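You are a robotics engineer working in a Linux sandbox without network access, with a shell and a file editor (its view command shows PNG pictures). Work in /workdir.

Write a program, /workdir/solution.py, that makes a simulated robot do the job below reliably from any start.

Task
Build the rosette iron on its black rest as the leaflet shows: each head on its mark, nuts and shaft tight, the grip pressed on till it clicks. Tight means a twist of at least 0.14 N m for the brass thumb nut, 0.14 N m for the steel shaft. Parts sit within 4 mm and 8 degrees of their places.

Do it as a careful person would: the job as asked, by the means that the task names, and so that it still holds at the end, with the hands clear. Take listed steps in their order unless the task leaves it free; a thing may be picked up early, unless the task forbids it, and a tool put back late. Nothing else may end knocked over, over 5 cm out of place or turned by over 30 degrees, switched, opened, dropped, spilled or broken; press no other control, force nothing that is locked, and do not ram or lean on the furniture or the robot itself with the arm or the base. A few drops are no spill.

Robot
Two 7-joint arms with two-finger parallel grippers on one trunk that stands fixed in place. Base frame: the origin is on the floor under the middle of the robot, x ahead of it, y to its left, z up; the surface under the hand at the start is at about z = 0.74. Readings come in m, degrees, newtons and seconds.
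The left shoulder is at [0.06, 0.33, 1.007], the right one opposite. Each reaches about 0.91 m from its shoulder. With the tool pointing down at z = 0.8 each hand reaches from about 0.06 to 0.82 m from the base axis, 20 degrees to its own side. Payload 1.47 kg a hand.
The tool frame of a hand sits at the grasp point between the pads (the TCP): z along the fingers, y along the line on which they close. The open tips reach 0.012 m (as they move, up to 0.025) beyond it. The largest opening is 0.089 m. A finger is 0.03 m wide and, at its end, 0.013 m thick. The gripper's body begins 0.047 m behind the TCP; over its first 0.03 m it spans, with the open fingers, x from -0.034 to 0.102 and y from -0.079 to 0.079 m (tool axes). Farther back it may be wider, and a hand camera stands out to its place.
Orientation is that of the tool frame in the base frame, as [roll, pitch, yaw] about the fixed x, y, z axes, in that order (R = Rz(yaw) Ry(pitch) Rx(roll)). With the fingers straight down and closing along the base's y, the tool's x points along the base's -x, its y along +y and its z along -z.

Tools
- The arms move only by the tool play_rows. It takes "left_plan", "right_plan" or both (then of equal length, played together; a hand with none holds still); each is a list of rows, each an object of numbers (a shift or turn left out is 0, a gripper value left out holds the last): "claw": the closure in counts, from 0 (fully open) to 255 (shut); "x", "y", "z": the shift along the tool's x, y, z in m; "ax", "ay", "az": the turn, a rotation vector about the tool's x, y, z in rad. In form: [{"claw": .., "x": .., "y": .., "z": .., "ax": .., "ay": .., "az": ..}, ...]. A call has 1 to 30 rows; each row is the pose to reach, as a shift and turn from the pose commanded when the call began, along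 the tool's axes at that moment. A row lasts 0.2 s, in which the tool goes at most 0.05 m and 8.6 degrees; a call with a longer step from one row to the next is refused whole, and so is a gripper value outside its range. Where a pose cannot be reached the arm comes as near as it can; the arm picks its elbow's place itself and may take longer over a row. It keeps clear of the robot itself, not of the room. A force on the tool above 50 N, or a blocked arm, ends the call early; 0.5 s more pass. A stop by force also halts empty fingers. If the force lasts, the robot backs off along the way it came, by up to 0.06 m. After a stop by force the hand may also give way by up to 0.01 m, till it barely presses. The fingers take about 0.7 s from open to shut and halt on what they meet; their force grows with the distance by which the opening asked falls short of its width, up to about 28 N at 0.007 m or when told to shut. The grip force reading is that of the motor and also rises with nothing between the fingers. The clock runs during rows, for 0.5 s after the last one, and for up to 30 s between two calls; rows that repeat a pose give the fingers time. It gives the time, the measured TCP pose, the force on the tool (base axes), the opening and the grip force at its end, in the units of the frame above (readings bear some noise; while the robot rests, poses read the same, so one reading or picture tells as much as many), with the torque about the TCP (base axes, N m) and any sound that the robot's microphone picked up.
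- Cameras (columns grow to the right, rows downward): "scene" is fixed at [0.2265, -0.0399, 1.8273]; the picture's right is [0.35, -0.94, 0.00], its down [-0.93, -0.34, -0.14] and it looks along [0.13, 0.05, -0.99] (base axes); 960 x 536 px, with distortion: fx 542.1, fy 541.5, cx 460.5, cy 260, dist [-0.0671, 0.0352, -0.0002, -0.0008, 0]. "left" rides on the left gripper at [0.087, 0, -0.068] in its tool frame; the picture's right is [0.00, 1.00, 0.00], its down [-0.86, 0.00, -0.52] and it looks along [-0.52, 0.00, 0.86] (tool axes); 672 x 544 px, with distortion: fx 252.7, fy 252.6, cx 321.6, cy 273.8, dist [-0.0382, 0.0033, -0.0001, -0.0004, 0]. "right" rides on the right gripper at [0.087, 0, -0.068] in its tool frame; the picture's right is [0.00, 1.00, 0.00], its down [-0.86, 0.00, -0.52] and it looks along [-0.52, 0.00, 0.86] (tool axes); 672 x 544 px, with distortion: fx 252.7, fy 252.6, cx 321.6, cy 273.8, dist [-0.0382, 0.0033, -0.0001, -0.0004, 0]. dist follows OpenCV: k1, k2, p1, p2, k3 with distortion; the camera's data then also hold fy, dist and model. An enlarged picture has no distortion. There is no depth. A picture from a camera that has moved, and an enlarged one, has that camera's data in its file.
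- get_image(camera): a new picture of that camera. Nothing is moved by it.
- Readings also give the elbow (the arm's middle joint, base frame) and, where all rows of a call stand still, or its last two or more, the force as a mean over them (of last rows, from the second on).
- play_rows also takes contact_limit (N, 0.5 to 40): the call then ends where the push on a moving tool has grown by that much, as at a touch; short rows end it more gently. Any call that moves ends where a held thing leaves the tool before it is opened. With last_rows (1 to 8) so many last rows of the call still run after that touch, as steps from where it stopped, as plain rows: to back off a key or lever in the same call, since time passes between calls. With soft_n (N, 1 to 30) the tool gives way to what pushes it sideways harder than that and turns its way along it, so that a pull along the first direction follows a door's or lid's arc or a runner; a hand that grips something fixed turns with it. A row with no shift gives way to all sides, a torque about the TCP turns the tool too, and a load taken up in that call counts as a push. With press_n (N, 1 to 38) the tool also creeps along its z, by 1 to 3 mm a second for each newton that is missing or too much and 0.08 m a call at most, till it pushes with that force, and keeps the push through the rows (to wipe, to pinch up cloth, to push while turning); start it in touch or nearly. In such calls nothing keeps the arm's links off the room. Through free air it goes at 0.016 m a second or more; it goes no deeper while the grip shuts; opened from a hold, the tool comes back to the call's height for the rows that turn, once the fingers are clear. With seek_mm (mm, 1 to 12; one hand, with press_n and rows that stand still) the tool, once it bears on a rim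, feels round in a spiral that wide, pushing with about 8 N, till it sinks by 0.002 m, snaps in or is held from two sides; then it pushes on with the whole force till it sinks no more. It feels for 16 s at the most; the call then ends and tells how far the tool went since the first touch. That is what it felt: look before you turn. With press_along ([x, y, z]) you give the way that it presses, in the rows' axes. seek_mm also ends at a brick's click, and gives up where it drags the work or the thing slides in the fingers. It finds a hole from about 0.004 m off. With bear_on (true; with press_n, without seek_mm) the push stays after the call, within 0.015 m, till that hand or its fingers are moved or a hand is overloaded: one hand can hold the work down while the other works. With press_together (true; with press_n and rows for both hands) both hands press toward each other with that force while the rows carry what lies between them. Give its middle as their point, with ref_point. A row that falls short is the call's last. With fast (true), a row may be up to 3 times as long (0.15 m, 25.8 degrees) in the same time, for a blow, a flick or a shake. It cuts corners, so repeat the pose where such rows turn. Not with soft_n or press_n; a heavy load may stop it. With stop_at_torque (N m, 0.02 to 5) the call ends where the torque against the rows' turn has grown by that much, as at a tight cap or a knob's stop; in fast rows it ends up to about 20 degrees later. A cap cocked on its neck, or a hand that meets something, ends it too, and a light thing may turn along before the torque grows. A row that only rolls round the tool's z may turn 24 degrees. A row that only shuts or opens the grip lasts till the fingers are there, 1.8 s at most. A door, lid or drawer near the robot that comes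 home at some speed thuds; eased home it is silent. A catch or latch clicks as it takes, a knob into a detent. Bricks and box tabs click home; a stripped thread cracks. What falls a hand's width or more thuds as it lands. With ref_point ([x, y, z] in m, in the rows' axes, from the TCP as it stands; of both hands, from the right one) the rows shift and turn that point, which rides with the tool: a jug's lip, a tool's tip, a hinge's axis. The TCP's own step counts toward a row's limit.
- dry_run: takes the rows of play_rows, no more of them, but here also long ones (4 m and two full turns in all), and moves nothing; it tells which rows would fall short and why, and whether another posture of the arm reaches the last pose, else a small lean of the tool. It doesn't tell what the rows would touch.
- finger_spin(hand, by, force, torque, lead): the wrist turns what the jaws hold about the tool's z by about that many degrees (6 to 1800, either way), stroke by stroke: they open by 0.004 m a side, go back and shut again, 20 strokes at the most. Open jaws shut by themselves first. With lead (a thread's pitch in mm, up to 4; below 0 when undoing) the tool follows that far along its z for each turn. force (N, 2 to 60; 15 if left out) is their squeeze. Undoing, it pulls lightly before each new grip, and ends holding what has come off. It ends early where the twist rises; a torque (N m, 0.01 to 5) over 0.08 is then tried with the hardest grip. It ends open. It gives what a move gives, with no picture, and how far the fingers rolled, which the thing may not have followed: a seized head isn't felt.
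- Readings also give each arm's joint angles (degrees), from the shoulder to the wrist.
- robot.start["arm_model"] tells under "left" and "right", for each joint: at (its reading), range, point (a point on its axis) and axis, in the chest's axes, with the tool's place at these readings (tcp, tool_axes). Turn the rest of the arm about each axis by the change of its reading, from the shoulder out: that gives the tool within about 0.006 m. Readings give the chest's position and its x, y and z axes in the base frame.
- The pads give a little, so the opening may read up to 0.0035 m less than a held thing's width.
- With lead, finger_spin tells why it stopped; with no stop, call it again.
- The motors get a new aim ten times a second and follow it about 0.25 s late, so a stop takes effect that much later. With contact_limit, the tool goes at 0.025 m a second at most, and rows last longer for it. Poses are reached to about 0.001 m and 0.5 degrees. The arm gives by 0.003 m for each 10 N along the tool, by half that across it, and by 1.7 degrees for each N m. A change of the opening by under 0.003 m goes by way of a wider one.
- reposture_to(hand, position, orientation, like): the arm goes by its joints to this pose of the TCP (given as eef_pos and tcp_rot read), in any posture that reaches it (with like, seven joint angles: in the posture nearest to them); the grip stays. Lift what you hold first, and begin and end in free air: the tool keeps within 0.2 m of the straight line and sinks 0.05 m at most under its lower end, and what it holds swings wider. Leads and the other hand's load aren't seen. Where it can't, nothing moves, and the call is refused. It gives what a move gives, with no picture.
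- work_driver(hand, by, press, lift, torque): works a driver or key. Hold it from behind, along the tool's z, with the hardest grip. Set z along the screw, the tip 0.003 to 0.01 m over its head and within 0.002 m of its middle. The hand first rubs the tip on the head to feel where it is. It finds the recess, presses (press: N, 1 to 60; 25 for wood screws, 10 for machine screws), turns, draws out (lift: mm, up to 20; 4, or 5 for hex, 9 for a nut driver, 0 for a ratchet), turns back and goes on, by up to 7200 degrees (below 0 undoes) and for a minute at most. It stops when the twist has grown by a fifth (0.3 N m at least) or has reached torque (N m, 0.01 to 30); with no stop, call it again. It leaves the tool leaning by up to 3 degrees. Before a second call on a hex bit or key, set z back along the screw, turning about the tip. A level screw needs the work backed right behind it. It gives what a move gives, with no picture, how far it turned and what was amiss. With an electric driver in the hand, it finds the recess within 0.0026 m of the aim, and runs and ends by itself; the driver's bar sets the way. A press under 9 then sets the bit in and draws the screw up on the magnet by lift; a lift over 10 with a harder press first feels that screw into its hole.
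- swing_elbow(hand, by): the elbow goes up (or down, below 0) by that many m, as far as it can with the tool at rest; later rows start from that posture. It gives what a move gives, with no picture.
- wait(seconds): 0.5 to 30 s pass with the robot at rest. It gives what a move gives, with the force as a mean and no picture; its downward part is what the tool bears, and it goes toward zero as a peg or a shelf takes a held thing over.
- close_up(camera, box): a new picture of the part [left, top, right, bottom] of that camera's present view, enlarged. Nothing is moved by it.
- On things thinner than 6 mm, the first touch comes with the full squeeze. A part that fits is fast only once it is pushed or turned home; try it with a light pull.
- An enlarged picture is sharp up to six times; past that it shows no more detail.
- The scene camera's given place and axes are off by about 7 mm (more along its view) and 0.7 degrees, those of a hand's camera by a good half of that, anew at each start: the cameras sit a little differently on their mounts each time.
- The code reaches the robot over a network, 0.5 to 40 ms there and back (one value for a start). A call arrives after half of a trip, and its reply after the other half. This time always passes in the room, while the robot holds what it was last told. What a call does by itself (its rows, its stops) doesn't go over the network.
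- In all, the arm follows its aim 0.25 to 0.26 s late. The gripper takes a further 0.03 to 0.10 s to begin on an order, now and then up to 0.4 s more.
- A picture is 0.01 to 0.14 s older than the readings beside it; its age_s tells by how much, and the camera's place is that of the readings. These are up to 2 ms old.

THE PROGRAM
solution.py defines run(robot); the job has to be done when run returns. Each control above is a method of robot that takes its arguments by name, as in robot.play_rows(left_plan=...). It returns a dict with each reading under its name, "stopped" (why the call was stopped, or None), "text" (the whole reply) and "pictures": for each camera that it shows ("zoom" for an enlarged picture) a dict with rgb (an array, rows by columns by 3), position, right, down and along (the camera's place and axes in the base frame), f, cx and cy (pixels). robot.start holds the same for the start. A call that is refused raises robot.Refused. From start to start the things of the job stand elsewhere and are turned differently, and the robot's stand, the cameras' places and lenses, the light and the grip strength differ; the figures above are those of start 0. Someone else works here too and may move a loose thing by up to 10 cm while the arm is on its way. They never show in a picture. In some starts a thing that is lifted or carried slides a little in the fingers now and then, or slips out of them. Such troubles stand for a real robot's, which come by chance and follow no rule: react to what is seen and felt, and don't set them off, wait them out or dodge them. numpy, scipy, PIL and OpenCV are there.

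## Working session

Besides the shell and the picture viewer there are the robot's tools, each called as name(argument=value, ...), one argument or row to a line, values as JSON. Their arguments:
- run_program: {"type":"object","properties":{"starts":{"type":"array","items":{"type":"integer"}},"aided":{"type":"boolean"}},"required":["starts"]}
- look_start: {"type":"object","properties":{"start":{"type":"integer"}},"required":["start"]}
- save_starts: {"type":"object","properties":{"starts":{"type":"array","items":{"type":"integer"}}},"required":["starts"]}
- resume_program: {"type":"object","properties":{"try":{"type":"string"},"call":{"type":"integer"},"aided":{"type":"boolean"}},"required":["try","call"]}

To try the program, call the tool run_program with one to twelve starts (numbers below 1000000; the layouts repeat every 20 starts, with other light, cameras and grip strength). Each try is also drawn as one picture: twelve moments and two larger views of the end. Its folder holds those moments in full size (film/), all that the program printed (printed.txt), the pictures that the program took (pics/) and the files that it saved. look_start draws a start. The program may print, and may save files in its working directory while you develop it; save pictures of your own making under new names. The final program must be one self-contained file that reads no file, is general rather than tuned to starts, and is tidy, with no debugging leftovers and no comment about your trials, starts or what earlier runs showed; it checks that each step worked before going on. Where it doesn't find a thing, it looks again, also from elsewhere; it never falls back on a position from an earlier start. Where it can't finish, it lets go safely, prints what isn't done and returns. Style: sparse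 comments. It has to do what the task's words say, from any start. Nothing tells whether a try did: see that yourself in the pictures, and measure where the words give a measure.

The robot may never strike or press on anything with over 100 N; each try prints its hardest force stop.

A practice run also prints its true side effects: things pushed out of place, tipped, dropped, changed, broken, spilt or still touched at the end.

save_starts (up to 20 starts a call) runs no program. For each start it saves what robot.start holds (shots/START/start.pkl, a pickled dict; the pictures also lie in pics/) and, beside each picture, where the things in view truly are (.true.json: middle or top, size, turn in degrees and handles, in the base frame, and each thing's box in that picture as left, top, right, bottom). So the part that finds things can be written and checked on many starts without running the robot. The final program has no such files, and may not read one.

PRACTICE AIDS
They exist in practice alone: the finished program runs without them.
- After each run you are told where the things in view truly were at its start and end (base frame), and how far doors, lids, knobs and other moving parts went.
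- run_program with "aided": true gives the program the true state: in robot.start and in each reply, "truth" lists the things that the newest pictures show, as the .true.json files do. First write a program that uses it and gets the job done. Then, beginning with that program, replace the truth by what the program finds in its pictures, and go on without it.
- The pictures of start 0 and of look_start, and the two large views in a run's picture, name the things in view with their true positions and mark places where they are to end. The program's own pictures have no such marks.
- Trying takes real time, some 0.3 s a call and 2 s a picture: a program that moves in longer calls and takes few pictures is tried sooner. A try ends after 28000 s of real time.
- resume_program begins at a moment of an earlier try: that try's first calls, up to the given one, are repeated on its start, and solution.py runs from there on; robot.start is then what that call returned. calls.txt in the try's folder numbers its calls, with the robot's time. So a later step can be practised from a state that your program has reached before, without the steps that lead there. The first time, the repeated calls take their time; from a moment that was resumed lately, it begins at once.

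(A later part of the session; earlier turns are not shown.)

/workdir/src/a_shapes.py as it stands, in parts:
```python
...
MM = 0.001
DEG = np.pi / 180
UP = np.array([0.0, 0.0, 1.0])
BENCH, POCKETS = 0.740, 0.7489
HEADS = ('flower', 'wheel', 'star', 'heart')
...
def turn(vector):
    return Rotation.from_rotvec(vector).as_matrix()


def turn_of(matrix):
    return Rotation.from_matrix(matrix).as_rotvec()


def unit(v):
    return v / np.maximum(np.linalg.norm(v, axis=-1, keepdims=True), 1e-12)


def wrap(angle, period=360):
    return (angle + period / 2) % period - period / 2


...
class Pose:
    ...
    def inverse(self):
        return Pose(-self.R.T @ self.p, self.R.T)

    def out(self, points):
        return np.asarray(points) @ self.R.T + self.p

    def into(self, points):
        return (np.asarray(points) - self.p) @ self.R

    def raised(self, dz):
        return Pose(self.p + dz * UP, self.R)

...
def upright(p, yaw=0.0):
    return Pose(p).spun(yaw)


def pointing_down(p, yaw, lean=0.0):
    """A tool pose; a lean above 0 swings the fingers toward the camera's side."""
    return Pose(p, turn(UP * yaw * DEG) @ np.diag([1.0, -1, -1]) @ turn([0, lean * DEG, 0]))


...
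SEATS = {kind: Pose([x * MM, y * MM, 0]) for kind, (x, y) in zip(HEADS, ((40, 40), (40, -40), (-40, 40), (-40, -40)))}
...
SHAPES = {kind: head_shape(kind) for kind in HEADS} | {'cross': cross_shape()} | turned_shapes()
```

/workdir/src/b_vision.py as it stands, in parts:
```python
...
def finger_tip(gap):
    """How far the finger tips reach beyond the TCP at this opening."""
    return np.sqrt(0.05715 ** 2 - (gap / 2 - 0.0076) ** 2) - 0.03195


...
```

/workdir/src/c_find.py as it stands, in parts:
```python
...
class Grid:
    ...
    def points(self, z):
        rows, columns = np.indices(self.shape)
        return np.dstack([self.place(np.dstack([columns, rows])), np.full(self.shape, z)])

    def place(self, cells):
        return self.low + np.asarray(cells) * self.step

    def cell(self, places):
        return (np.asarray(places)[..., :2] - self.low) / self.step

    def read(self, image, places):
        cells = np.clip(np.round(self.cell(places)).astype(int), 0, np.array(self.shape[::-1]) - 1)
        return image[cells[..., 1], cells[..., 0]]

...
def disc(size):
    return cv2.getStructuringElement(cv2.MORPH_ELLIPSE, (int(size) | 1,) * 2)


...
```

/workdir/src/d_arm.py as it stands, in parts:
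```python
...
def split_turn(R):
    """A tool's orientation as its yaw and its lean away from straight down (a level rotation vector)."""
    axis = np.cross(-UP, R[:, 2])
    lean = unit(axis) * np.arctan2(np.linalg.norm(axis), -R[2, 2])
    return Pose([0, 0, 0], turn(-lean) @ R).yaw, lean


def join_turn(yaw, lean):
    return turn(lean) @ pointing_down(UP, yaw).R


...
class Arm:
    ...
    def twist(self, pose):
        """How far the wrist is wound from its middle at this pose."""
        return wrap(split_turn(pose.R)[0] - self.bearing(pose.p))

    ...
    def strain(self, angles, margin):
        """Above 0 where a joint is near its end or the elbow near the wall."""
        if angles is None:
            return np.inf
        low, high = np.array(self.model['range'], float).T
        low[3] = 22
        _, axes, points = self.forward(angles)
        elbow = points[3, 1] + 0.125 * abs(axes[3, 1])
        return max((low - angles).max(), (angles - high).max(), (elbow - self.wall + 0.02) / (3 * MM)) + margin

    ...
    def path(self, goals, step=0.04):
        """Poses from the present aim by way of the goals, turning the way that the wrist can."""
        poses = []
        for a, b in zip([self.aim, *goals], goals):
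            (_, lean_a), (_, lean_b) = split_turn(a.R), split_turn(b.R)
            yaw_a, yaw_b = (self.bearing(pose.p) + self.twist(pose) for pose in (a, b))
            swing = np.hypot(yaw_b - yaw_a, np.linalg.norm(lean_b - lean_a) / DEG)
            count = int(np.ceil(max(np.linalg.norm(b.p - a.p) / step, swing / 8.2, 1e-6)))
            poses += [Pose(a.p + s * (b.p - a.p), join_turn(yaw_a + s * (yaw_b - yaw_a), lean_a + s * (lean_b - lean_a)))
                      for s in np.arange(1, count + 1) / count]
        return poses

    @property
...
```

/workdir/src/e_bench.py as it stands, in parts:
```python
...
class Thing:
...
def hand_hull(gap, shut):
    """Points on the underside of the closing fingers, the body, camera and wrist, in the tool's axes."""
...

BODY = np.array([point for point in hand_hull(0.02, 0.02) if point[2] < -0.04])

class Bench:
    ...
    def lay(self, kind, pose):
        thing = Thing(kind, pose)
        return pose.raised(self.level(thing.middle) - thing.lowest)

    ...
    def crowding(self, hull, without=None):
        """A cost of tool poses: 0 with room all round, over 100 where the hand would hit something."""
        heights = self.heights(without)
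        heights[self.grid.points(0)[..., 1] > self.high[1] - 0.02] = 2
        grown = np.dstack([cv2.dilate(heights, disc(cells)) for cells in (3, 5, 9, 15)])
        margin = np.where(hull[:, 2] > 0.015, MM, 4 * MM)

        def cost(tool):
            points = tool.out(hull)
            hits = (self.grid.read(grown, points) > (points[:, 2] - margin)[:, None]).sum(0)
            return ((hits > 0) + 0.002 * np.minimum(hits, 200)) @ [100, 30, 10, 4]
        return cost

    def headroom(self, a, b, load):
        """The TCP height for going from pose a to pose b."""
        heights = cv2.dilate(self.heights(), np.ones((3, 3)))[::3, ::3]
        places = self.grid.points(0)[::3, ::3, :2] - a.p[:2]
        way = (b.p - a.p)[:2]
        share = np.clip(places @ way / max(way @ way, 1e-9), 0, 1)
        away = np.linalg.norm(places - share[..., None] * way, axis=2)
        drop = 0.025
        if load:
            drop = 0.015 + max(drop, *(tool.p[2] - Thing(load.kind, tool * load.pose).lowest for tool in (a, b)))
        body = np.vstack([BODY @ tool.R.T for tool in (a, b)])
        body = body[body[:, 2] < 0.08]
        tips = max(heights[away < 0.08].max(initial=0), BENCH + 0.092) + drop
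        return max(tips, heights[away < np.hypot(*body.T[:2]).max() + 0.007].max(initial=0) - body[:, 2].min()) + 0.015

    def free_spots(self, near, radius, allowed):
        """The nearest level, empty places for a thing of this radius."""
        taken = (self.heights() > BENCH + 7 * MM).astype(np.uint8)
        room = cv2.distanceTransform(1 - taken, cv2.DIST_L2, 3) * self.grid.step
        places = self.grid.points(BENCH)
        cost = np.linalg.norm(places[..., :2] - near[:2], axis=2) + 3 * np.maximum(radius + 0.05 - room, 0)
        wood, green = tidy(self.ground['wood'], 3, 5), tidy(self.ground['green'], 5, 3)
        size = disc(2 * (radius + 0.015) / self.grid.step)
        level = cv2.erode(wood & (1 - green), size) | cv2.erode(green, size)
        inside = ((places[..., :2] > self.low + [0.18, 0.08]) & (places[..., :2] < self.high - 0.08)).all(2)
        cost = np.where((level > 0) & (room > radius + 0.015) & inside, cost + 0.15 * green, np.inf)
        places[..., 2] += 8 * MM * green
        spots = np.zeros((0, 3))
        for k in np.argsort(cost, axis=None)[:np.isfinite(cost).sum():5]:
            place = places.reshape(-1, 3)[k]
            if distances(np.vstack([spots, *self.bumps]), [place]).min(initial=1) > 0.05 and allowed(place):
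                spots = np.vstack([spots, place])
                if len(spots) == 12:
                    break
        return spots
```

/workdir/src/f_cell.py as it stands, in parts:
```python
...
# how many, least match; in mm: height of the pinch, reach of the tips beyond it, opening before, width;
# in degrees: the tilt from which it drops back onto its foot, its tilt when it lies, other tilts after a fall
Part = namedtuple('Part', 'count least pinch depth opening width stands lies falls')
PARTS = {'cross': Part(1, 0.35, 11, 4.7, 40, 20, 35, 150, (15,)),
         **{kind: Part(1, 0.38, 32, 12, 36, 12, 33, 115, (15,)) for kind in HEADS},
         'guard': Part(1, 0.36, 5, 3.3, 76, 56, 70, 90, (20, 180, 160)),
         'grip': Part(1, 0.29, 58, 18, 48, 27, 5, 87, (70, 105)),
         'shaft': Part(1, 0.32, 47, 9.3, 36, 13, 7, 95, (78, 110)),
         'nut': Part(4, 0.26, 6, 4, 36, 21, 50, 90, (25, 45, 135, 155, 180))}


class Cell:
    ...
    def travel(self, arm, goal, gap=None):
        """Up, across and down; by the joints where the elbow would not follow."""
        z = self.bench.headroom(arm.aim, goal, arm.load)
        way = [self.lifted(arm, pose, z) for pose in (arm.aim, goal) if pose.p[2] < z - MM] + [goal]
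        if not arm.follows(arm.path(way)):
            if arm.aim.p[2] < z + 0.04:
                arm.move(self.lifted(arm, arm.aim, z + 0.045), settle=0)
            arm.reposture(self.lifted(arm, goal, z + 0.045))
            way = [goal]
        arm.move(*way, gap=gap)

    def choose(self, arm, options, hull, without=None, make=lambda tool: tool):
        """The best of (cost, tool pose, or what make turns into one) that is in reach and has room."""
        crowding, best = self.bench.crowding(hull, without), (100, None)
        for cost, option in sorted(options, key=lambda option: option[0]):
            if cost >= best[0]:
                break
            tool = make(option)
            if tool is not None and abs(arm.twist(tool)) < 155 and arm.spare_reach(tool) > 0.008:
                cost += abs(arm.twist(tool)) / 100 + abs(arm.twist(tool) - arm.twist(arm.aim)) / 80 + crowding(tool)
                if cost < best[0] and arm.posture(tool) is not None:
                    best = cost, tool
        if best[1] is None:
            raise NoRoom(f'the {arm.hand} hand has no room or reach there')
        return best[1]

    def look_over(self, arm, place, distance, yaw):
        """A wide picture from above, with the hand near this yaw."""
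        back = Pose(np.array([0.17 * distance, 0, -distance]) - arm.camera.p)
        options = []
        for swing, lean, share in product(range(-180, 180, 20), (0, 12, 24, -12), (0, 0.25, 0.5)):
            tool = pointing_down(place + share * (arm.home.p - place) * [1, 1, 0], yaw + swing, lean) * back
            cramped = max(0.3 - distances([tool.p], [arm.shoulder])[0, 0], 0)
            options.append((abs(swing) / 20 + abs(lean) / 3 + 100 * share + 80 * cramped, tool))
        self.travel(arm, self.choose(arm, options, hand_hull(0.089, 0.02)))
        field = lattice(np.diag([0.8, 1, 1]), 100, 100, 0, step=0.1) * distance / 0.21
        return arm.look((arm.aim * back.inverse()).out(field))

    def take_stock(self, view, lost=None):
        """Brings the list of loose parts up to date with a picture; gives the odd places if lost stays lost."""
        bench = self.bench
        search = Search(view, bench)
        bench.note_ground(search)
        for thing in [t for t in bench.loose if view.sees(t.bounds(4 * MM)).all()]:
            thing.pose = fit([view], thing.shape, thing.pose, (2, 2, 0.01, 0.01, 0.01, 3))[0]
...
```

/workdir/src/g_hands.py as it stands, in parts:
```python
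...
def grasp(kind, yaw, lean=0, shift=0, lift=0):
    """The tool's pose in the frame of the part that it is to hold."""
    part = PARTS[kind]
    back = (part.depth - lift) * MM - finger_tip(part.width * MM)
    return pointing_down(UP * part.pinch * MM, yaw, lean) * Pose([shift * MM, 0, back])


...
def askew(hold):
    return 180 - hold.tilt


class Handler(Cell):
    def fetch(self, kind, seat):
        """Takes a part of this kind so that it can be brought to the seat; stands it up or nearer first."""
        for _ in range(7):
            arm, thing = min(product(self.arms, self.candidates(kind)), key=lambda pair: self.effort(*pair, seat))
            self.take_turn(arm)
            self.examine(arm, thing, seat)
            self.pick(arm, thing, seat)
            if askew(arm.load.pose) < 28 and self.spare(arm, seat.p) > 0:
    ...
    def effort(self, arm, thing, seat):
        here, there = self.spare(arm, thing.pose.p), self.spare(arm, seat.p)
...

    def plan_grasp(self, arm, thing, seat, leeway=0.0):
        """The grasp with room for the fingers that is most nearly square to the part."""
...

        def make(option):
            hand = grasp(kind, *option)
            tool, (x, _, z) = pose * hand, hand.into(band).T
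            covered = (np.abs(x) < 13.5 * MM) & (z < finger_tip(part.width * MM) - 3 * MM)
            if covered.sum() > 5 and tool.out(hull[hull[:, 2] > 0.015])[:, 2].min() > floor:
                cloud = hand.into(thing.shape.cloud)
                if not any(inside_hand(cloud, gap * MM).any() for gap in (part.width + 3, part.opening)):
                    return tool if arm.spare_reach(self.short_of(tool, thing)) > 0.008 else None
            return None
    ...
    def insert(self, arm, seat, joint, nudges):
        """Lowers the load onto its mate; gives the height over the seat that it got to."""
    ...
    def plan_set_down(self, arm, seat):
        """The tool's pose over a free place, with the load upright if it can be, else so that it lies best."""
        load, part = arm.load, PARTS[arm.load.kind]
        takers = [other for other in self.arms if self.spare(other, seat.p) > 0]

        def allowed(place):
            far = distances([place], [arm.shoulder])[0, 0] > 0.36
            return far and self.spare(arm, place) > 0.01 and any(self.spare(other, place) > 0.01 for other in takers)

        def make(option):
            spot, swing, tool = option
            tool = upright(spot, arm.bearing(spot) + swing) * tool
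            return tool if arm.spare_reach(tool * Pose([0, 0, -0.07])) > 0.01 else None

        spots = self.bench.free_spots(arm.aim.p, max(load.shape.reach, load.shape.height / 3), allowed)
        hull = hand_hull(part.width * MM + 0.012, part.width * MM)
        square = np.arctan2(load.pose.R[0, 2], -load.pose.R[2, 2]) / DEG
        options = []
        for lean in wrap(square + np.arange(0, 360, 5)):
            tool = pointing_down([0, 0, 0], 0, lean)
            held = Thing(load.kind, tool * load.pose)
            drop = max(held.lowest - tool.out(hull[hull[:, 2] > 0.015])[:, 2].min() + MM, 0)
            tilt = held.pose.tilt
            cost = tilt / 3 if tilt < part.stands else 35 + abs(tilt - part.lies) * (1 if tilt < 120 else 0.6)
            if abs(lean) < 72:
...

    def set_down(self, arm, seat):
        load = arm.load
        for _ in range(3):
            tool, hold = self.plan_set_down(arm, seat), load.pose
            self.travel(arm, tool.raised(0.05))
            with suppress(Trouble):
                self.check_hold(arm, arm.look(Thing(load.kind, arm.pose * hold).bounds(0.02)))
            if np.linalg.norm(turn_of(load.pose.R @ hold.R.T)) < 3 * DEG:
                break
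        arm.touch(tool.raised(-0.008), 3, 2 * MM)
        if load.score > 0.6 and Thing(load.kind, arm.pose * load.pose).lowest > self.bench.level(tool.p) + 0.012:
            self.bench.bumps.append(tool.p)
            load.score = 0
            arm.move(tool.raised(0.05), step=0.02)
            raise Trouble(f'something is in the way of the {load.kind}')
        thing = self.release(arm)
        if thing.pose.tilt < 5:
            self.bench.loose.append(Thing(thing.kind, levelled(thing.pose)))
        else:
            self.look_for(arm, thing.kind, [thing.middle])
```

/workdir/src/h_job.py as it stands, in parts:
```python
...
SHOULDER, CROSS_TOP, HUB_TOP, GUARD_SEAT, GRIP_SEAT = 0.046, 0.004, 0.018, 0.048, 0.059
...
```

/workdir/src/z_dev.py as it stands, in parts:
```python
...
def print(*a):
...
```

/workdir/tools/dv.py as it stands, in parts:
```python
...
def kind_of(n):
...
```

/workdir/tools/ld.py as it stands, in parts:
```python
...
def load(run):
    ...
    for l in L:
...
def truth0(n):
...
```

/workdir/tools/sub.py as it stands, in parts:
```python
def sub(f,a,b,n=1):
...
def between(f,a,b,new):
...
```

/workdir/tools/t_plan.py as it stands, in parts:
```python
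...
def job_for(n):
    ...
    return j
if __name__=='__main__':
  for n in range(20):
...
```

```bash
cd /workdir; cat tools/dv.py | head -50; python3 - <<'E'
import sys; sys.path.insert(0,'/workdir/tools')
from dv import *
for n in (0,3):
    T=truth0(n)
    for k,t in T.items():
        if not kind_of(k): print(n,k,t['centre'],t['size'],t['yaw'],t['tilt'],t.get('foot_top_z'))
E
```

```text
import sys; sys.path.insert(0,'/workdir/tools')
from ld import *
import glob
for f in sorted(glob.glob('/workdir/src/[a-y]_*.py')): exec(compile(open(f).read(),f,'exec'))
def overlay(view,items,sc=1,crop=None):
    im=cv2.resize(view.picture['rgb'],None,fx=sc,fy=sc,interpolation=cv2.INTER_CUBIC).copy()
    for shape,pose in items:
        P,N,S=edge_profiles(view,shape,pose,np.linspace(-1,1,5)*0.3e-3)
        for uv,s in zip((view.project(P)+0.5)*sc-0.5,S.max(1) if len(P) else []):
            cv2.circle(im,tuple(np.round(uv*16).astype(int)),14,(0,255,255) if s>0.3 else (255,0,255),-1,cv2.LINE_AA,4)
    if crop:
        shape,pose=items[0]; u,v=(view.project(pose.out([0,0,shape.height/3]))*sc).astype(int); c=crop//2
        im=cv2.copyMakeBorder(im,c*2,c*2,c*2,c*2,0); u=int(np.clip(u,-c,672*sc+c-1)); v=int(np.clip(v,-c,544*sc+c-1)); im=im[v+c:v+3*c,u+c:u+3*c]
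    return im
def kind_of(n):
    for k in list(HEADS)+['cross','nut','shaft','guard','grip']:
        if k in n: return k
0 green drying board [0.435, -0.255, 0.759] [0.23, 0.28, 0.038] -90.0 0 [0.74, 0.778]
0 green silicone mat [0.41, 0.225, 0.742] [0.19, 0.2, 0.005] -90.0 0 [0.74, 0.745]
0 black iron rest [0.4, -0.01, 0.746] [0.16, 0.16, 0.013] -90.0 0 [0.74, 0.753]
0 iron leaflet [0.77, 0.03, 0.873] [0.42, 0.193, 0.265] -83.0 0 [0.74, 1.005]
3 green drying board [0.485, -0.105, 0.759] [0.23, 0.28, 0.038] -90.0 0 [0.74, 0.778]
3 black iron rest [0.45, 0.14, 0.746] [0.16, 0.16, 0.013] -90.0 0 [0.74, 0.753]
3 green silicone mat [0.486, 0.352, 0.742] [0.19, 0.2, 0.005] -102.0 0 [0.74, 0.745]
3 iron leaflet [0.785, 0.112, 0.873] [0.42, 0.193, 0.265] -85.0 0 [0.74, 1.005]
```

```bash
cd /workdir; cp -r src src_020; cat tools/sub.py; python3 - <<'E'
import sys; sys.path.insert(0,'/workdir/tools')
from sub import *
sub('d_arm.py','''            swing = np.hypot(yaw_b - yaw_a, np.linalg.norm(lean_b - lean_a) / DEG)
            count = int(np.ceil(max(np.linalg.norm(b.p - a.p) / step, swing / 8.2, 1e-6)))
            poses += [Pose(a.p + s * (b.p - a.p), join_turn(yaw_a + s * (yaw_b - yaw_a), lean_a + s * (lean_b - lean_a)))
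                      for s in np.arange(1, count + 1) / count]
        return poses
''','''
            def at(s):
                return Pose(a.p + s * (b.p - a.p), join_turn(yaw_a + s * (yaw_b - yaw_a), lean_a + s * (lean_b - lean_a)))

            swing = max(np.linalg.norm(turn_of(at(s + 0.01).R @ at(s).R.T)) for s in np.linspace(0, 1, 5)) * 100 / DEG
            count = int(np.ceil(max(np.linalg.norm(b.p - a.p) / step, swing / 8.2, 1e-6)))
            poses += [at(s) for s in np.arange(1, count + 1) / count]
        return poses
''')
sub('d_arm.py','''        """Above 0 where a joint is near its end or the elbow near the wall."""''','''        """Above 0 where a joint is near its end, the elbow or wrist nearly straight, or the elbow near the wall."""''')
sub('d_arm.py','''        low[3] = 22
''','''        low[3:6], high[4] = (22, -115, 6), 115
''')
between('e_bench.py','    def headroom(','    def free_spots(','''    def headroom(self, poses, load):
        """The TCP height for going along these poses."""
        heights = self.heights()
        wide, narrow = (np.maximum(cv2.dilate(heights[::-1][::-1], disc(cells)), BENCH + 0.092) for cells in (71, 31))
        needed = []
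        for tool in poses:
            body = tool.out(BODY)
            drop = 0.015 + max(0.025, tool.p[2] - Thing(load.kind, tool * load.pose).lowest) if load else 0.025
            needed += [self.grid.read(wide, tool.p) + drop, (self.grid.read(narrow, body) - body[:, 2]).max() + tool.p[2]]
        return max(needed) + 0.015

''')
sub('e_bench.py','heights[::-1][::-1]','heights')
sub('f_cell.py','self.bench.headroom(arm.aim, goal, arm.load)','self.bench.headroom([arm.aim, *arm.path([goal])], arm.load)')
E
grep -n "def headroom" -A14 src/e_bench.py; python3 - <<'E'
import cv2,numpy as np,time
h=np.random.rand(700,480).astype(np.float32)
t=time.time(); cv2.dilate(h,cv2.getStructuringElement(cv2.MORPH_ELLIPSE,(71,71))); print(time.time()-t)
t=time.time(); cv2.dilate(h,cv2.getStructuringElement(cv2.MORPH_ELLIPSE,(31,31))); print(time.time()-t)
E
```

```text
def sub(f,a,b,n=1):
    f='/workdir/src/'+f
    s=open(f).read(); assert s.count(a)==n,(f,a,s.count(a)); open(f,'w').write(s.replace(a,b))
def between(f,a,b,new):
    f='/workdir/src/'+f
    s=open(f).read(); i=s.index(a); j=s.index(b,i) if b else len(s); open(f,'w').write(s[:i]+new+s[j:])
123:    def headroom(self, poses, load):
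124-        """The TCP height for going along these poses."""
125-        heights = self.heights()
126-        wide, narrow = (np.maximum(cv2.dilate(heights, disc(cells)), BENCH + 0.092) for cells in (71, 31))
127-        needed = []
128-        for tool in poses:
129-            body = tool.out(BODY)
130-            drop = 0.015 + max(0.025, tool.p[2] - Thing(load.kind, tool * load.pose).lowest) if load else 0.025
131-            needed += [self.grid.read(wide, tool.p) + drop, (self.grid.read(narrow, body) - body[:, 2]).max() + tool.p[2]]
132-        return max(needed) + 0.015
133-
134-    def free_spots(self, near, radius, allowed):
135-        """The nearest level, empty places for a thing of this radius."""
136-        taken = (self.heights() > BENCH + 7 * MM).astype(np.uint8)
137-        room = cv2.distanceTransform(1 - taken, cv2.DIST_L2, 3) * self.grid.step
0.19640493392944336
0.03614211082458496
```

```bash
cd /workdir; python3 - <<'E'
import sys; sys.path.insert(0,'/workdir/tools')
from sub import *
sub('e_bench.py','''        heights = self.heights()
        wide, narrow = (np.maximum(cv2.dilate(heights, disc(cells)), BENCH + 0.092) for cells in (71, 31))
''','''        heights = np.maximum(self.heights(), BENCH + 0.092)
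        wide, narrow = (cv2.dilate(heights, np.ones((cells, cells))) for cells in (71, 25))
''')
sub('e_bench.py','''        """A cost of tool poses: 0 with room all round, over 100 where the hand would hit something."""''','''        """A cost of tool poses: 0 with room all round, over CLASH where the hand would hit something."""''')
sub('e_bench.py','@ [100, 30, 10, 4]','@ [CLASH, 30, 10, 4]')
sub('e_bench.py','''BODY = np.array(''','''CLASH = 250
BODY = np.array(''')
sub('f_cell.py','self.bench.crowding(hull, without), (100, None)','self.bench.crowding(hull, without), (CLASH, None)')
sub('f_cell.py','''# in degrees: the tilt from which it drops back onto its foot, its tilt when it lies, other tilts after a fall
Part = namedtuple('Part', 'count least pinch depth opening width stands lies falls')
PARTS = {'cross': Part(1, 0.35, 11, 4.7, 40, 20, 35, 150, (15,)),
         **{kind: Part(1, 0.38, 32, 12, 36, 12, 33, 115, (15,)) for kind in HEADS},
         'guard': Part(1, 0.36, 5, 3.3, 76, 56, 70, 90, (20, 180, 160)),
         'grip': Part(1, 0.29, 58, 18, 48, 27, 5, 87, (70, 105)),
         'shaft': Part(1, 0.32, 47, 9.3, 36, 13, 7, 95, (78, 110)),
         'nut': Part(4, 0.26, 6, 4, 36, 21, 50, 90, (25, 45, 135, 155, 180))}
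''','''# tilts in degrees: up to which it drops onto its foot, at which it lies, from which it overturns, others after a fall
Part = namedtuple('Part', 'count least pinch depth opening width stands lies overturns falls')
PARTS = {'cross': Part(1, 0.35, 11, 4.7, 40, 20, 60, 150, 181, (15,)),
         **{kind: Part(1, 0.38, 32, 12, 36, 12, 33, 112, 181, (15,)) for kind in HEADS},
         'guard': Part(1, 0.36, 5, 3.3, 76, 56, 76, 90, 92, (20, 180, 160)),
         'grip': Part(1, 0.29, 58, 18, 48, 27, 5, 87, 181, (70, 105)),
         'shaft': Part(1, 0.32, 47, 9.3, 36, 13, 7, 95, 181, (78, 110)),
         'nut': Part(4, 0.26, 6, 4, 36, 21, 55, 90, 104, (25, 45, 135, 155, 180))}
''')
sub('g_hands.py','''class Handler(Cell):''','''def releases(kind, hold):
    """(cost, tool pose) of letting a part go over the origin at each lean: upright if it can be, else as it lies best."""
    part, shape = PARTS[kind], SHAPES[kind]
    hull, cloud = hand_hull(part.width * MM + 0.012, part.width * MM), hold.out(shape.cloud[::3])
    margin = np.where(hull[:, 2] > 0.015, 1.5 * MM, 6 * MM)
    square = np.arctan2(hold.R[0, 2], -hold.R[2, 2]) / DEG
    options = []
    for lean in wrap(square + np.arange(0, 360, 4)):
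        if abs(lean) < 72:
            tool = pointing_down([0, 0, 0], 0, lean)
            foot, held = (cloud @ tool.R[2]).min(), tool * hold
            drop, tilt = max(foot - (hull @ tool.R[2] - margin).min(), 0), held.tilt
            if tilt < part.stands:
                cost = tilt / 3
            elif tilt < part.overturns:
                cost = 45 + max(tilt - part.lies, (part.lies - tilt) * shape.height / 0.05) / 2
            else:
                cost = 100 + (180 - tilt) / 4
            tool.p -= [*held.out([0, 0, shape.height / 2])[:2], foot - drop]
            options.append((cost + (drop / MM) ** 2 / 8 * (1 + 4 * (part.stands < 10)) + lean ** 2 / 500, tool))
    return options


class Handler(Cell):''')
between('g_hands.py','        options = []\n        for yaw, lean in product(yaws, range(-180, 180, 6)):','        def make(option):\n            hand = grasp','''        options = []
        for lean in range(-180, 180, 6):
            tools = [(yaw, pose * grasp(kind, yaw, lean)) for yaw in yaws]
            tools = [(yaw, tool) for yaw, tool in tools if tool.tilt > 117]
            righting = min(cost for cost, _ in releases(kind, grasp(kind, 0, lean).inverse())) if tools else 0
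            for yaw, tool in tools:
                cost = righting + min(abs(lean), 30) / 3 + 8 * (lean != 0) + (180 - tool.tilt) ** 2 / 300
                cost += 40 * sum(abs(wrap(split_turn(tool.R)[0] - hit, 180)) < 25 for hit in thing.blocked)
                if thing.shape.period == 360 and pose.tilt < 30:
                    cost += 40 * (abs(arm.twist(seat * grasp(kind, yaw))) > 140)
                options += [(cost + abs(shift) * (1.8 if tool.tilt > 160 else 0.8) + 12 * lift,
                             (yaw, lean, shift, lift * part.depth))
                            for shift, lift in product((0, -4, 4, -7, 7, -10, 10, -12, 12), (0, 0.2, 0.4, 0.6, 0.8))]

''')
sub('g_hands.py','covered = (np.abs(x) < 13.5 * MM) & (z < finger_tip(part.width * MM) - 3 * MM)\n            if covered.sum() > 5','covered = (np.abs(x) < 14 * MM) & (z < finger_tip(part.width * MM) - 2.5 * MM)\n            if covered.sum() > 6')
between('g_hands.py','        hull = hand_hull(part.width * MM + 0.012, part.width * MM)\n        square','    def set_down','''        options = []
        for cost, tool in releases(load.kind, load.pose):
            held = tool * load.pose
            lying = part.stands < held.tilt < part.overturns
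            for (k, spot), swing in product(enumerate(spots), range(-150, 151, 30)):
                away = lying * abs(wrap(swing + 180 * (held.R[0, 2] > 0))) / 10
                options.append((cost + k / 2 + away, (spot, swing, tool)))
        return self.choose(arm, options, hand_hull(part.width * MM + 0.012, part.width * MM), make=make)

''')
sub('g_hands.py','''        """The tool's pose over a free place, with the load upright if it can be, else so that it lies best."""''','''        """The tool's pose for letting the load go at a free place."""''')
E
cat > tools/t_right.py <<'E'
import sys,time; sys.path.insert(0,'/workdir/tools')
from t_plan import *
def rect(j,t):
    c=upright([*t['centre'][:2],0],t['yaw']+90).out(np.array([[1,1,0],[1,-1,0],[-1,-1,0],[-1,1,0]])*[t['size'][0]/2,t['size'][1]/2,0])
    m=np.zeros(j.bench.grid.shape,np.uint8); cv2.fillConvexPoly(m,np.int32(j.bench.grid.cell(c)),1); return m
def world(n):
    j=job_for(n); T=truth0(n); b=j.bench; P=b.grid.points(0)
    b.ground['wood'][:]=(P[...,0]>b.rest.p[0]-0.15)
    for k,t in T.items():
        if 'green' in k:
            m=rect(j,t); b.ground['green']|=m; b.fixed[m>0]=BENCH+5.5*MM
        if 'leaflet' in k:
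            q=upright([*t['centre'][:2],0],t['yaw']+90).into(P)
            h=np.clip(2.1*(q[...,0]+0.096),0,0.27)*(np.abs(q[...,1])<0.218); b.fixed=np.maximum(b.fixed,BENCH+h).astype(np.float32)
    m=(np.abs(P[...,0]-0.5)<0.09)&(P[...,1]<b.rest.p[1]-0.46); b.fixed[m]=BENCH+0.075
    return j
def stage(j,kind):
    order=list(HEADS)+['cross','nut','shaft','guard','grip']; b=j.bench; z=POCKETS+SHOULDER
    for k in order[:order.index(kind)]:
        for t in [t for t in b.loose if t.kind==k]:
            b.loose.remove(t)
            if k in HEADS: b.built[k]=Thing(k,b.rest*SEATS[k])
            elif k!='nut': b.built[k]=Thing(k,upright([*b.rest.p[:2],z+{'cross':0,'shaft':0.018,'guard':0.066}[k]]))
def settle(j,kind,pose):
    part=PARTS[kind]; t=pose.tilt; lies=part.lies
    new=0 if t<part.stands+(15 if kind=='nut' else 0) else lies if t<part.overturns else 180
    ax=unit(np.cross(UP,pose.R[:,2])); mid=Thing(kind,pose).middle
    R=turn(ax*(new-t)*DEG)@pose.R
    return j.bench.lay(kind,Pose(mid,R)*Pose(-UP*SHAPES[kind].height/2))
def trial(n,kind,tilt,rng,verbose=False):
    j=world(n); stage(j,kind); b=j.bench
    ths=[t for t in b.loose if t.kind==kind]
    if not ths: return None
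    th=ths[rng.integers(len(ths))]; b.loose.remove(th); H=b.heights()
    seat=b.rest*SEATS[kind] if kind in HEADS else b.rest.raised(0.06)
    for _ in range(100):
        p=th.pose.p+rng.uniform(0,0.4)*(seat.p-th.pose.p)+np.r_[rng.normal(0,0.04,2),0]
        R=turn(UP*rng.uniform(0,7))@turn([0,tilt*DEG,0])@turn(UP*rng.uniform(0,7))
        pose=b.lay(kind,Pose(p,R)*Pose(-UP*SHAPES[kind].height/2))
        c=pose.out(SHAPES[kind].cloud)
        if (b.grid.read(H,c)<BENCH+6*MM).all() and p[0]>b.rest.p[0]-0.13 and p[1]<b.high[1]-0.08: break
    pose=pose.raised(float(b.grid.read(H,c).max())-c[:,2].min())
    log=[f'{n} {kind} {p[:2].round(2)}']; th=Thing(kind,pose); fails=0
    for step in range(6):
        b.loose.append(th)
        arms=sorted(j.arms,key=lambda a:j.effort(a,th,seat)); tool=None
        for arm in arms:
            try: tool=j.plan_grasp(arm,th,seat); break
            except NoRoom: pass
        if tool is None: log.append('NOGRASP'); return 'nograsp',log
        b.loose.remove(th); arm.aim=tool; arm.load=Thing(kind,tool.inverse()*th.pose)
        log.append(f'{arm.hand[0]} lam {180-tool.tilt:.0f} L {askew(arm.load.pose):.0f} x {arm.load.pose.out(UP*PARTS[kind].pinch*MM)[0]*1e3:.0f}')
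        if askew(arm.load.pose)<28: return step,log
        try: tool=j.plan_set_down(arm,seat)
        except NoRoom: log.append('NOSET'); return 'noset',log
        held=Thing(kind,tool*arm.load.pose); arm.load=None
        log.append(f'-> lean {180-tool.tilt:.0f} tilt {held.pose.tilt:.0f} drop {(held.lowest-BENCH)*1e3:.0f} at {tool.p[:2].round(2)};')
        pose=settle(j,kind,held.pose); c=pose.out(SHAPES[kind].cloud); pose=pose.raised(float(b.grid.read(b.fixed,c).max())-c[:,2].min())
        th=Thing(kind,pose)
    return 'loop',log
if __name__=='__main__':
    kind,tilt,N=sys.argv[1],float(sys.argv[2]),int(sys.argv[3]); rng=np.random.default_rng(1); res=Counter(); t0=time.time()
    for i in range(N):
        r=trial(i%20,kind,tilt,rng)
        if r:
            res[r[0]]+=1
            if len(sys.argv)>4 or isinstance(r[0],str): print(*r[1],flush=True)
    print(kind,tilt,dict(res),f'{(time.time()-t0)/N:.1f}s each')
E
(timeout 500 python3 tools/t_plan.py > /tmp/a.txt 2>&1 &) ; timeout 500 python3 tools/t_right.py nut 180 20 v; cat /tmp/a.txt
```

```text
0 nut [ 0.37 -0.32] r lam 54 L 126 x -12 -> lean 26 tilt 100 drop 6 at [ 0.6  -0.33]; r lam 18 L 108 x -0 -> lean 20 tilt 88 drop 0 at [ 0.59 -0.32]; r lam 12 L 102 x 0 -> lean 14 tilt 88 drop 0 at [ 0.58 -0.32]; r lam 12 L 102 x -0 -> lean 14 tilt 88 drop 0 at [ 0.58 -0.32]; r lam 12 L 102 x 0 -> lean 14 tilt 88 drop 0 at [ 0.58 -0.32]; r lam 12 L 102 x -0 -> lean 14 tilt 88 drop 0 at [ 0.58 -0.32];
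1 nut [ 0.72 -0.01] r lam 48 L 132 x -12 -> lean 28 tilt 104 drop 6 at [ 0.69 -0.1 ]; r lam 24 L 114 x 0 -> lean 26 tilt 88 drop 0 at [ 0.69 -0.09]; r lam 24 L 114 x 0 -> lean 26 tilt 88 drop 0 at [ 0.69 -0.09]; r lam 24 L 114 x -0 -> lean 26 tilt 88 drop 0 at [ 0.69 -0.09]; r lam 24 L 114 x -0 -> lean 26 tilt 88 drop 0 at [ 0.69 -0.09]; r lam 24 L 114 x -0 -> lean 26 tilt 88 drop 0 at [ 0.69 -0.09];
2 nut [ 0.6  -0.33] r lam 36 L 144 x 12 -> lean 44 tilt 100 drop 12 at [ 0.69 -0.31]; r lam 18 L 72 x 0 -> lean 32 tilt 40 drop 4 at [ 0.69 -0.33]; r lam 0 L 0 x 0
3 nut [ 0.5  -0.14] r lam 54 L 126 x -12 -> lean 22 tilt 104 drop 4 at [ 0.64 -0.25]; r lam 30 L 60 x -0 -> lean 24 tilt 36 drop 1 at [ 0.63 -0.24]; r lam 0 L 0 x -4
4 nut [ 0.45 -0.3 ] r lam 30 L 150 x 12 -> lean 50 tilt 100 drop 21 at [ 0.48 -0.28]; r lam 36 L 126 x 4 -> lean 34 tilt 92 drop 8 at [ 0.48 -0.28]; r lam 24 L 114 x 0 -> lean 62 tilt 52 drop 14 at [ 0.47 -0.21]; r lam 0 L 0 x 0
5 nut [ 0.58 -0.09] l lam 60 L 120 x -12 -> lean 16 tilt 104 drop 1 at [0.62 0.1 ]; l lam 18 L 72 x 0 -> lean 20 tilt 52 drop 0 at [0.6  0.11]; l lam 0 L 0 x -0
6 nut [ 0.56 -0.03] l lam 54 L 126 x -12 -> lean 22 tilt 104 drop 4 at [ 0.55 -0.05]; l lam 0 L 90 x 0 -> lean 38 tilt 52 drop 4 at [ 0.53 -0.04]; l lam 0 L 0 x 0
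7 nut [ 0.43 -0.33] r lam 54 L 126 x -12 -> lean 30 tilt 96 drop 15 at [ 0.46 -0.33]; r lam 30 L 120 x 10 -> lean 32 tilt 88 drop 8 at [ 0.49 -0.3 ]; r lam 18 L 108 x -0 -> lean 24 tilt 84 drop 8 at [ 0.48 -0.31]; r lam 24 L 114 x -0 -> lean 26 tilt 88 drop 8 at [ 0.48 -0.31]; r lam 24 L 114 x 0 -> lean 26 tilt 88 drop 8 at [ 0.48 -0.31]; r lam 24 L 114 x 0 -> lean 26 tilt 88 drop 8 at [ 0.48 -0.32];
8 nut [0.36 0.07] l lam 0 L 180 x -12 -> lean 0 tilt 180 drop 8 at [ 0.38 -0.01]; l lam 36 L 144 x 12 -> lean 40 tilt 104 drop 18 at [ 0.41 -0.01]; l lam 18 L 72 x 0 -> lean 32 tilt 40 drop 12 at [ 0.4  -0.01]; l lam 0 L 0 x -0
9 nut [ 0.62 -0.05] r lam 54 L 126 x -12 -> lean 26 tilt 100 drop 14 at [ 0.54 -0.06]; r lam 18 L 72 x -0 -> lean 32 tilt 40 drop 12 at [ 0.53 -0.06]; r lam 0 L 0 x 0
10 nut [ 0.38 -0.27] r lam 30 L 150 x 12 -> lean 50 tilt 100 drop 13 at [ 0.46 -0.12]; r lam 0 L 90 x 0 -> lean 38 tilt 52 drop 4 at [ 0.44 -0.13]; r lam 0 L 0 x -0
11 nut [ 0.45 -0.42] r lam 36 L 144 x 12 -> lean 44 tilt 100 drop 11 at [ 0.61 -0.38]; r lam 18 L 72 x -0 -> lean 32 tilt 40 drop 4 at [ 0.6 -0.4]; r lam 0 L 0 x -0
12 nut [ 0.38 -0.17] r lam 54 L 126 x -12 -> lean 22 tilt 104 drop 12 at [ 0.42 -0.17]; r lam 0 L 90 x 0 -> lean 38 tilt 52 drop 18 at [ 0.42 -0.17]; r lam 0 L 0 x -0
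13 nut [ 0.39 -0.36] NOGRASP
14 nut [0.41 0.06] l lam 0 L 180 x -12 -> lean 4 tilt 176 drop -0 at [0.44 0.22]; l lam 48 L 132 x -12 -> lean 28 tilt 104 drop 14 at [0.46 0.28]; l lam 6 L 84 x 0 -> lean 32 tilt 52 drop 11 at [0.45 0.28]; l lam 0 L 0 x 0
15 nut [ 0.51 -0.12] r lam 54 L 126 x -12 -> lean 26 tilt 100 drop 6 at [ 0.64 -0.18]; r lam 6 L 84 x 0 -> lean 32 tilt 52 drop 1 at [ 0.64 -0.22]; r lam 0 L 0 x -0
16 nut [ 0.44 -0.18] r lam 54 L 126 x -12 -> lean 26 tilt 100 drop 14 at [ 0.46 -0.18]; r lam 12 L 78 x -0 -> lean 30 tilt 48 drop 11 at [ 0.45 -0.19]; r lam 0 L 0 x 0
17 nut [ 0.37 -0.36] r lam 54 L 126 x -12 -> lean 26 tilt 100 drop 14 at [ 0.49 -0.36]; r lam 12 L 78 x 0 -> lean 30 tilt 48 drop 11 at [ 0.47 -0.36]; r lam 0 L 0 x -0
18 nut [ 0.62 -0.3 ] NOGRASP
19 nut [ 0.27 -0.01] l lam 30 L 150 x 12 -> lean 50 tilt 100 drop 21 at [ 0.37 -0.05]; l lam 18 L 72 x 0 -> lean 28 tilt 44 drop 11 at [ 0.35 -0.05]; l lam 0 L 0 x 0
nut 180.0 {'loop': 3, 2: 12, 3: 3, 'nograsp': 2} 10.0s each
```

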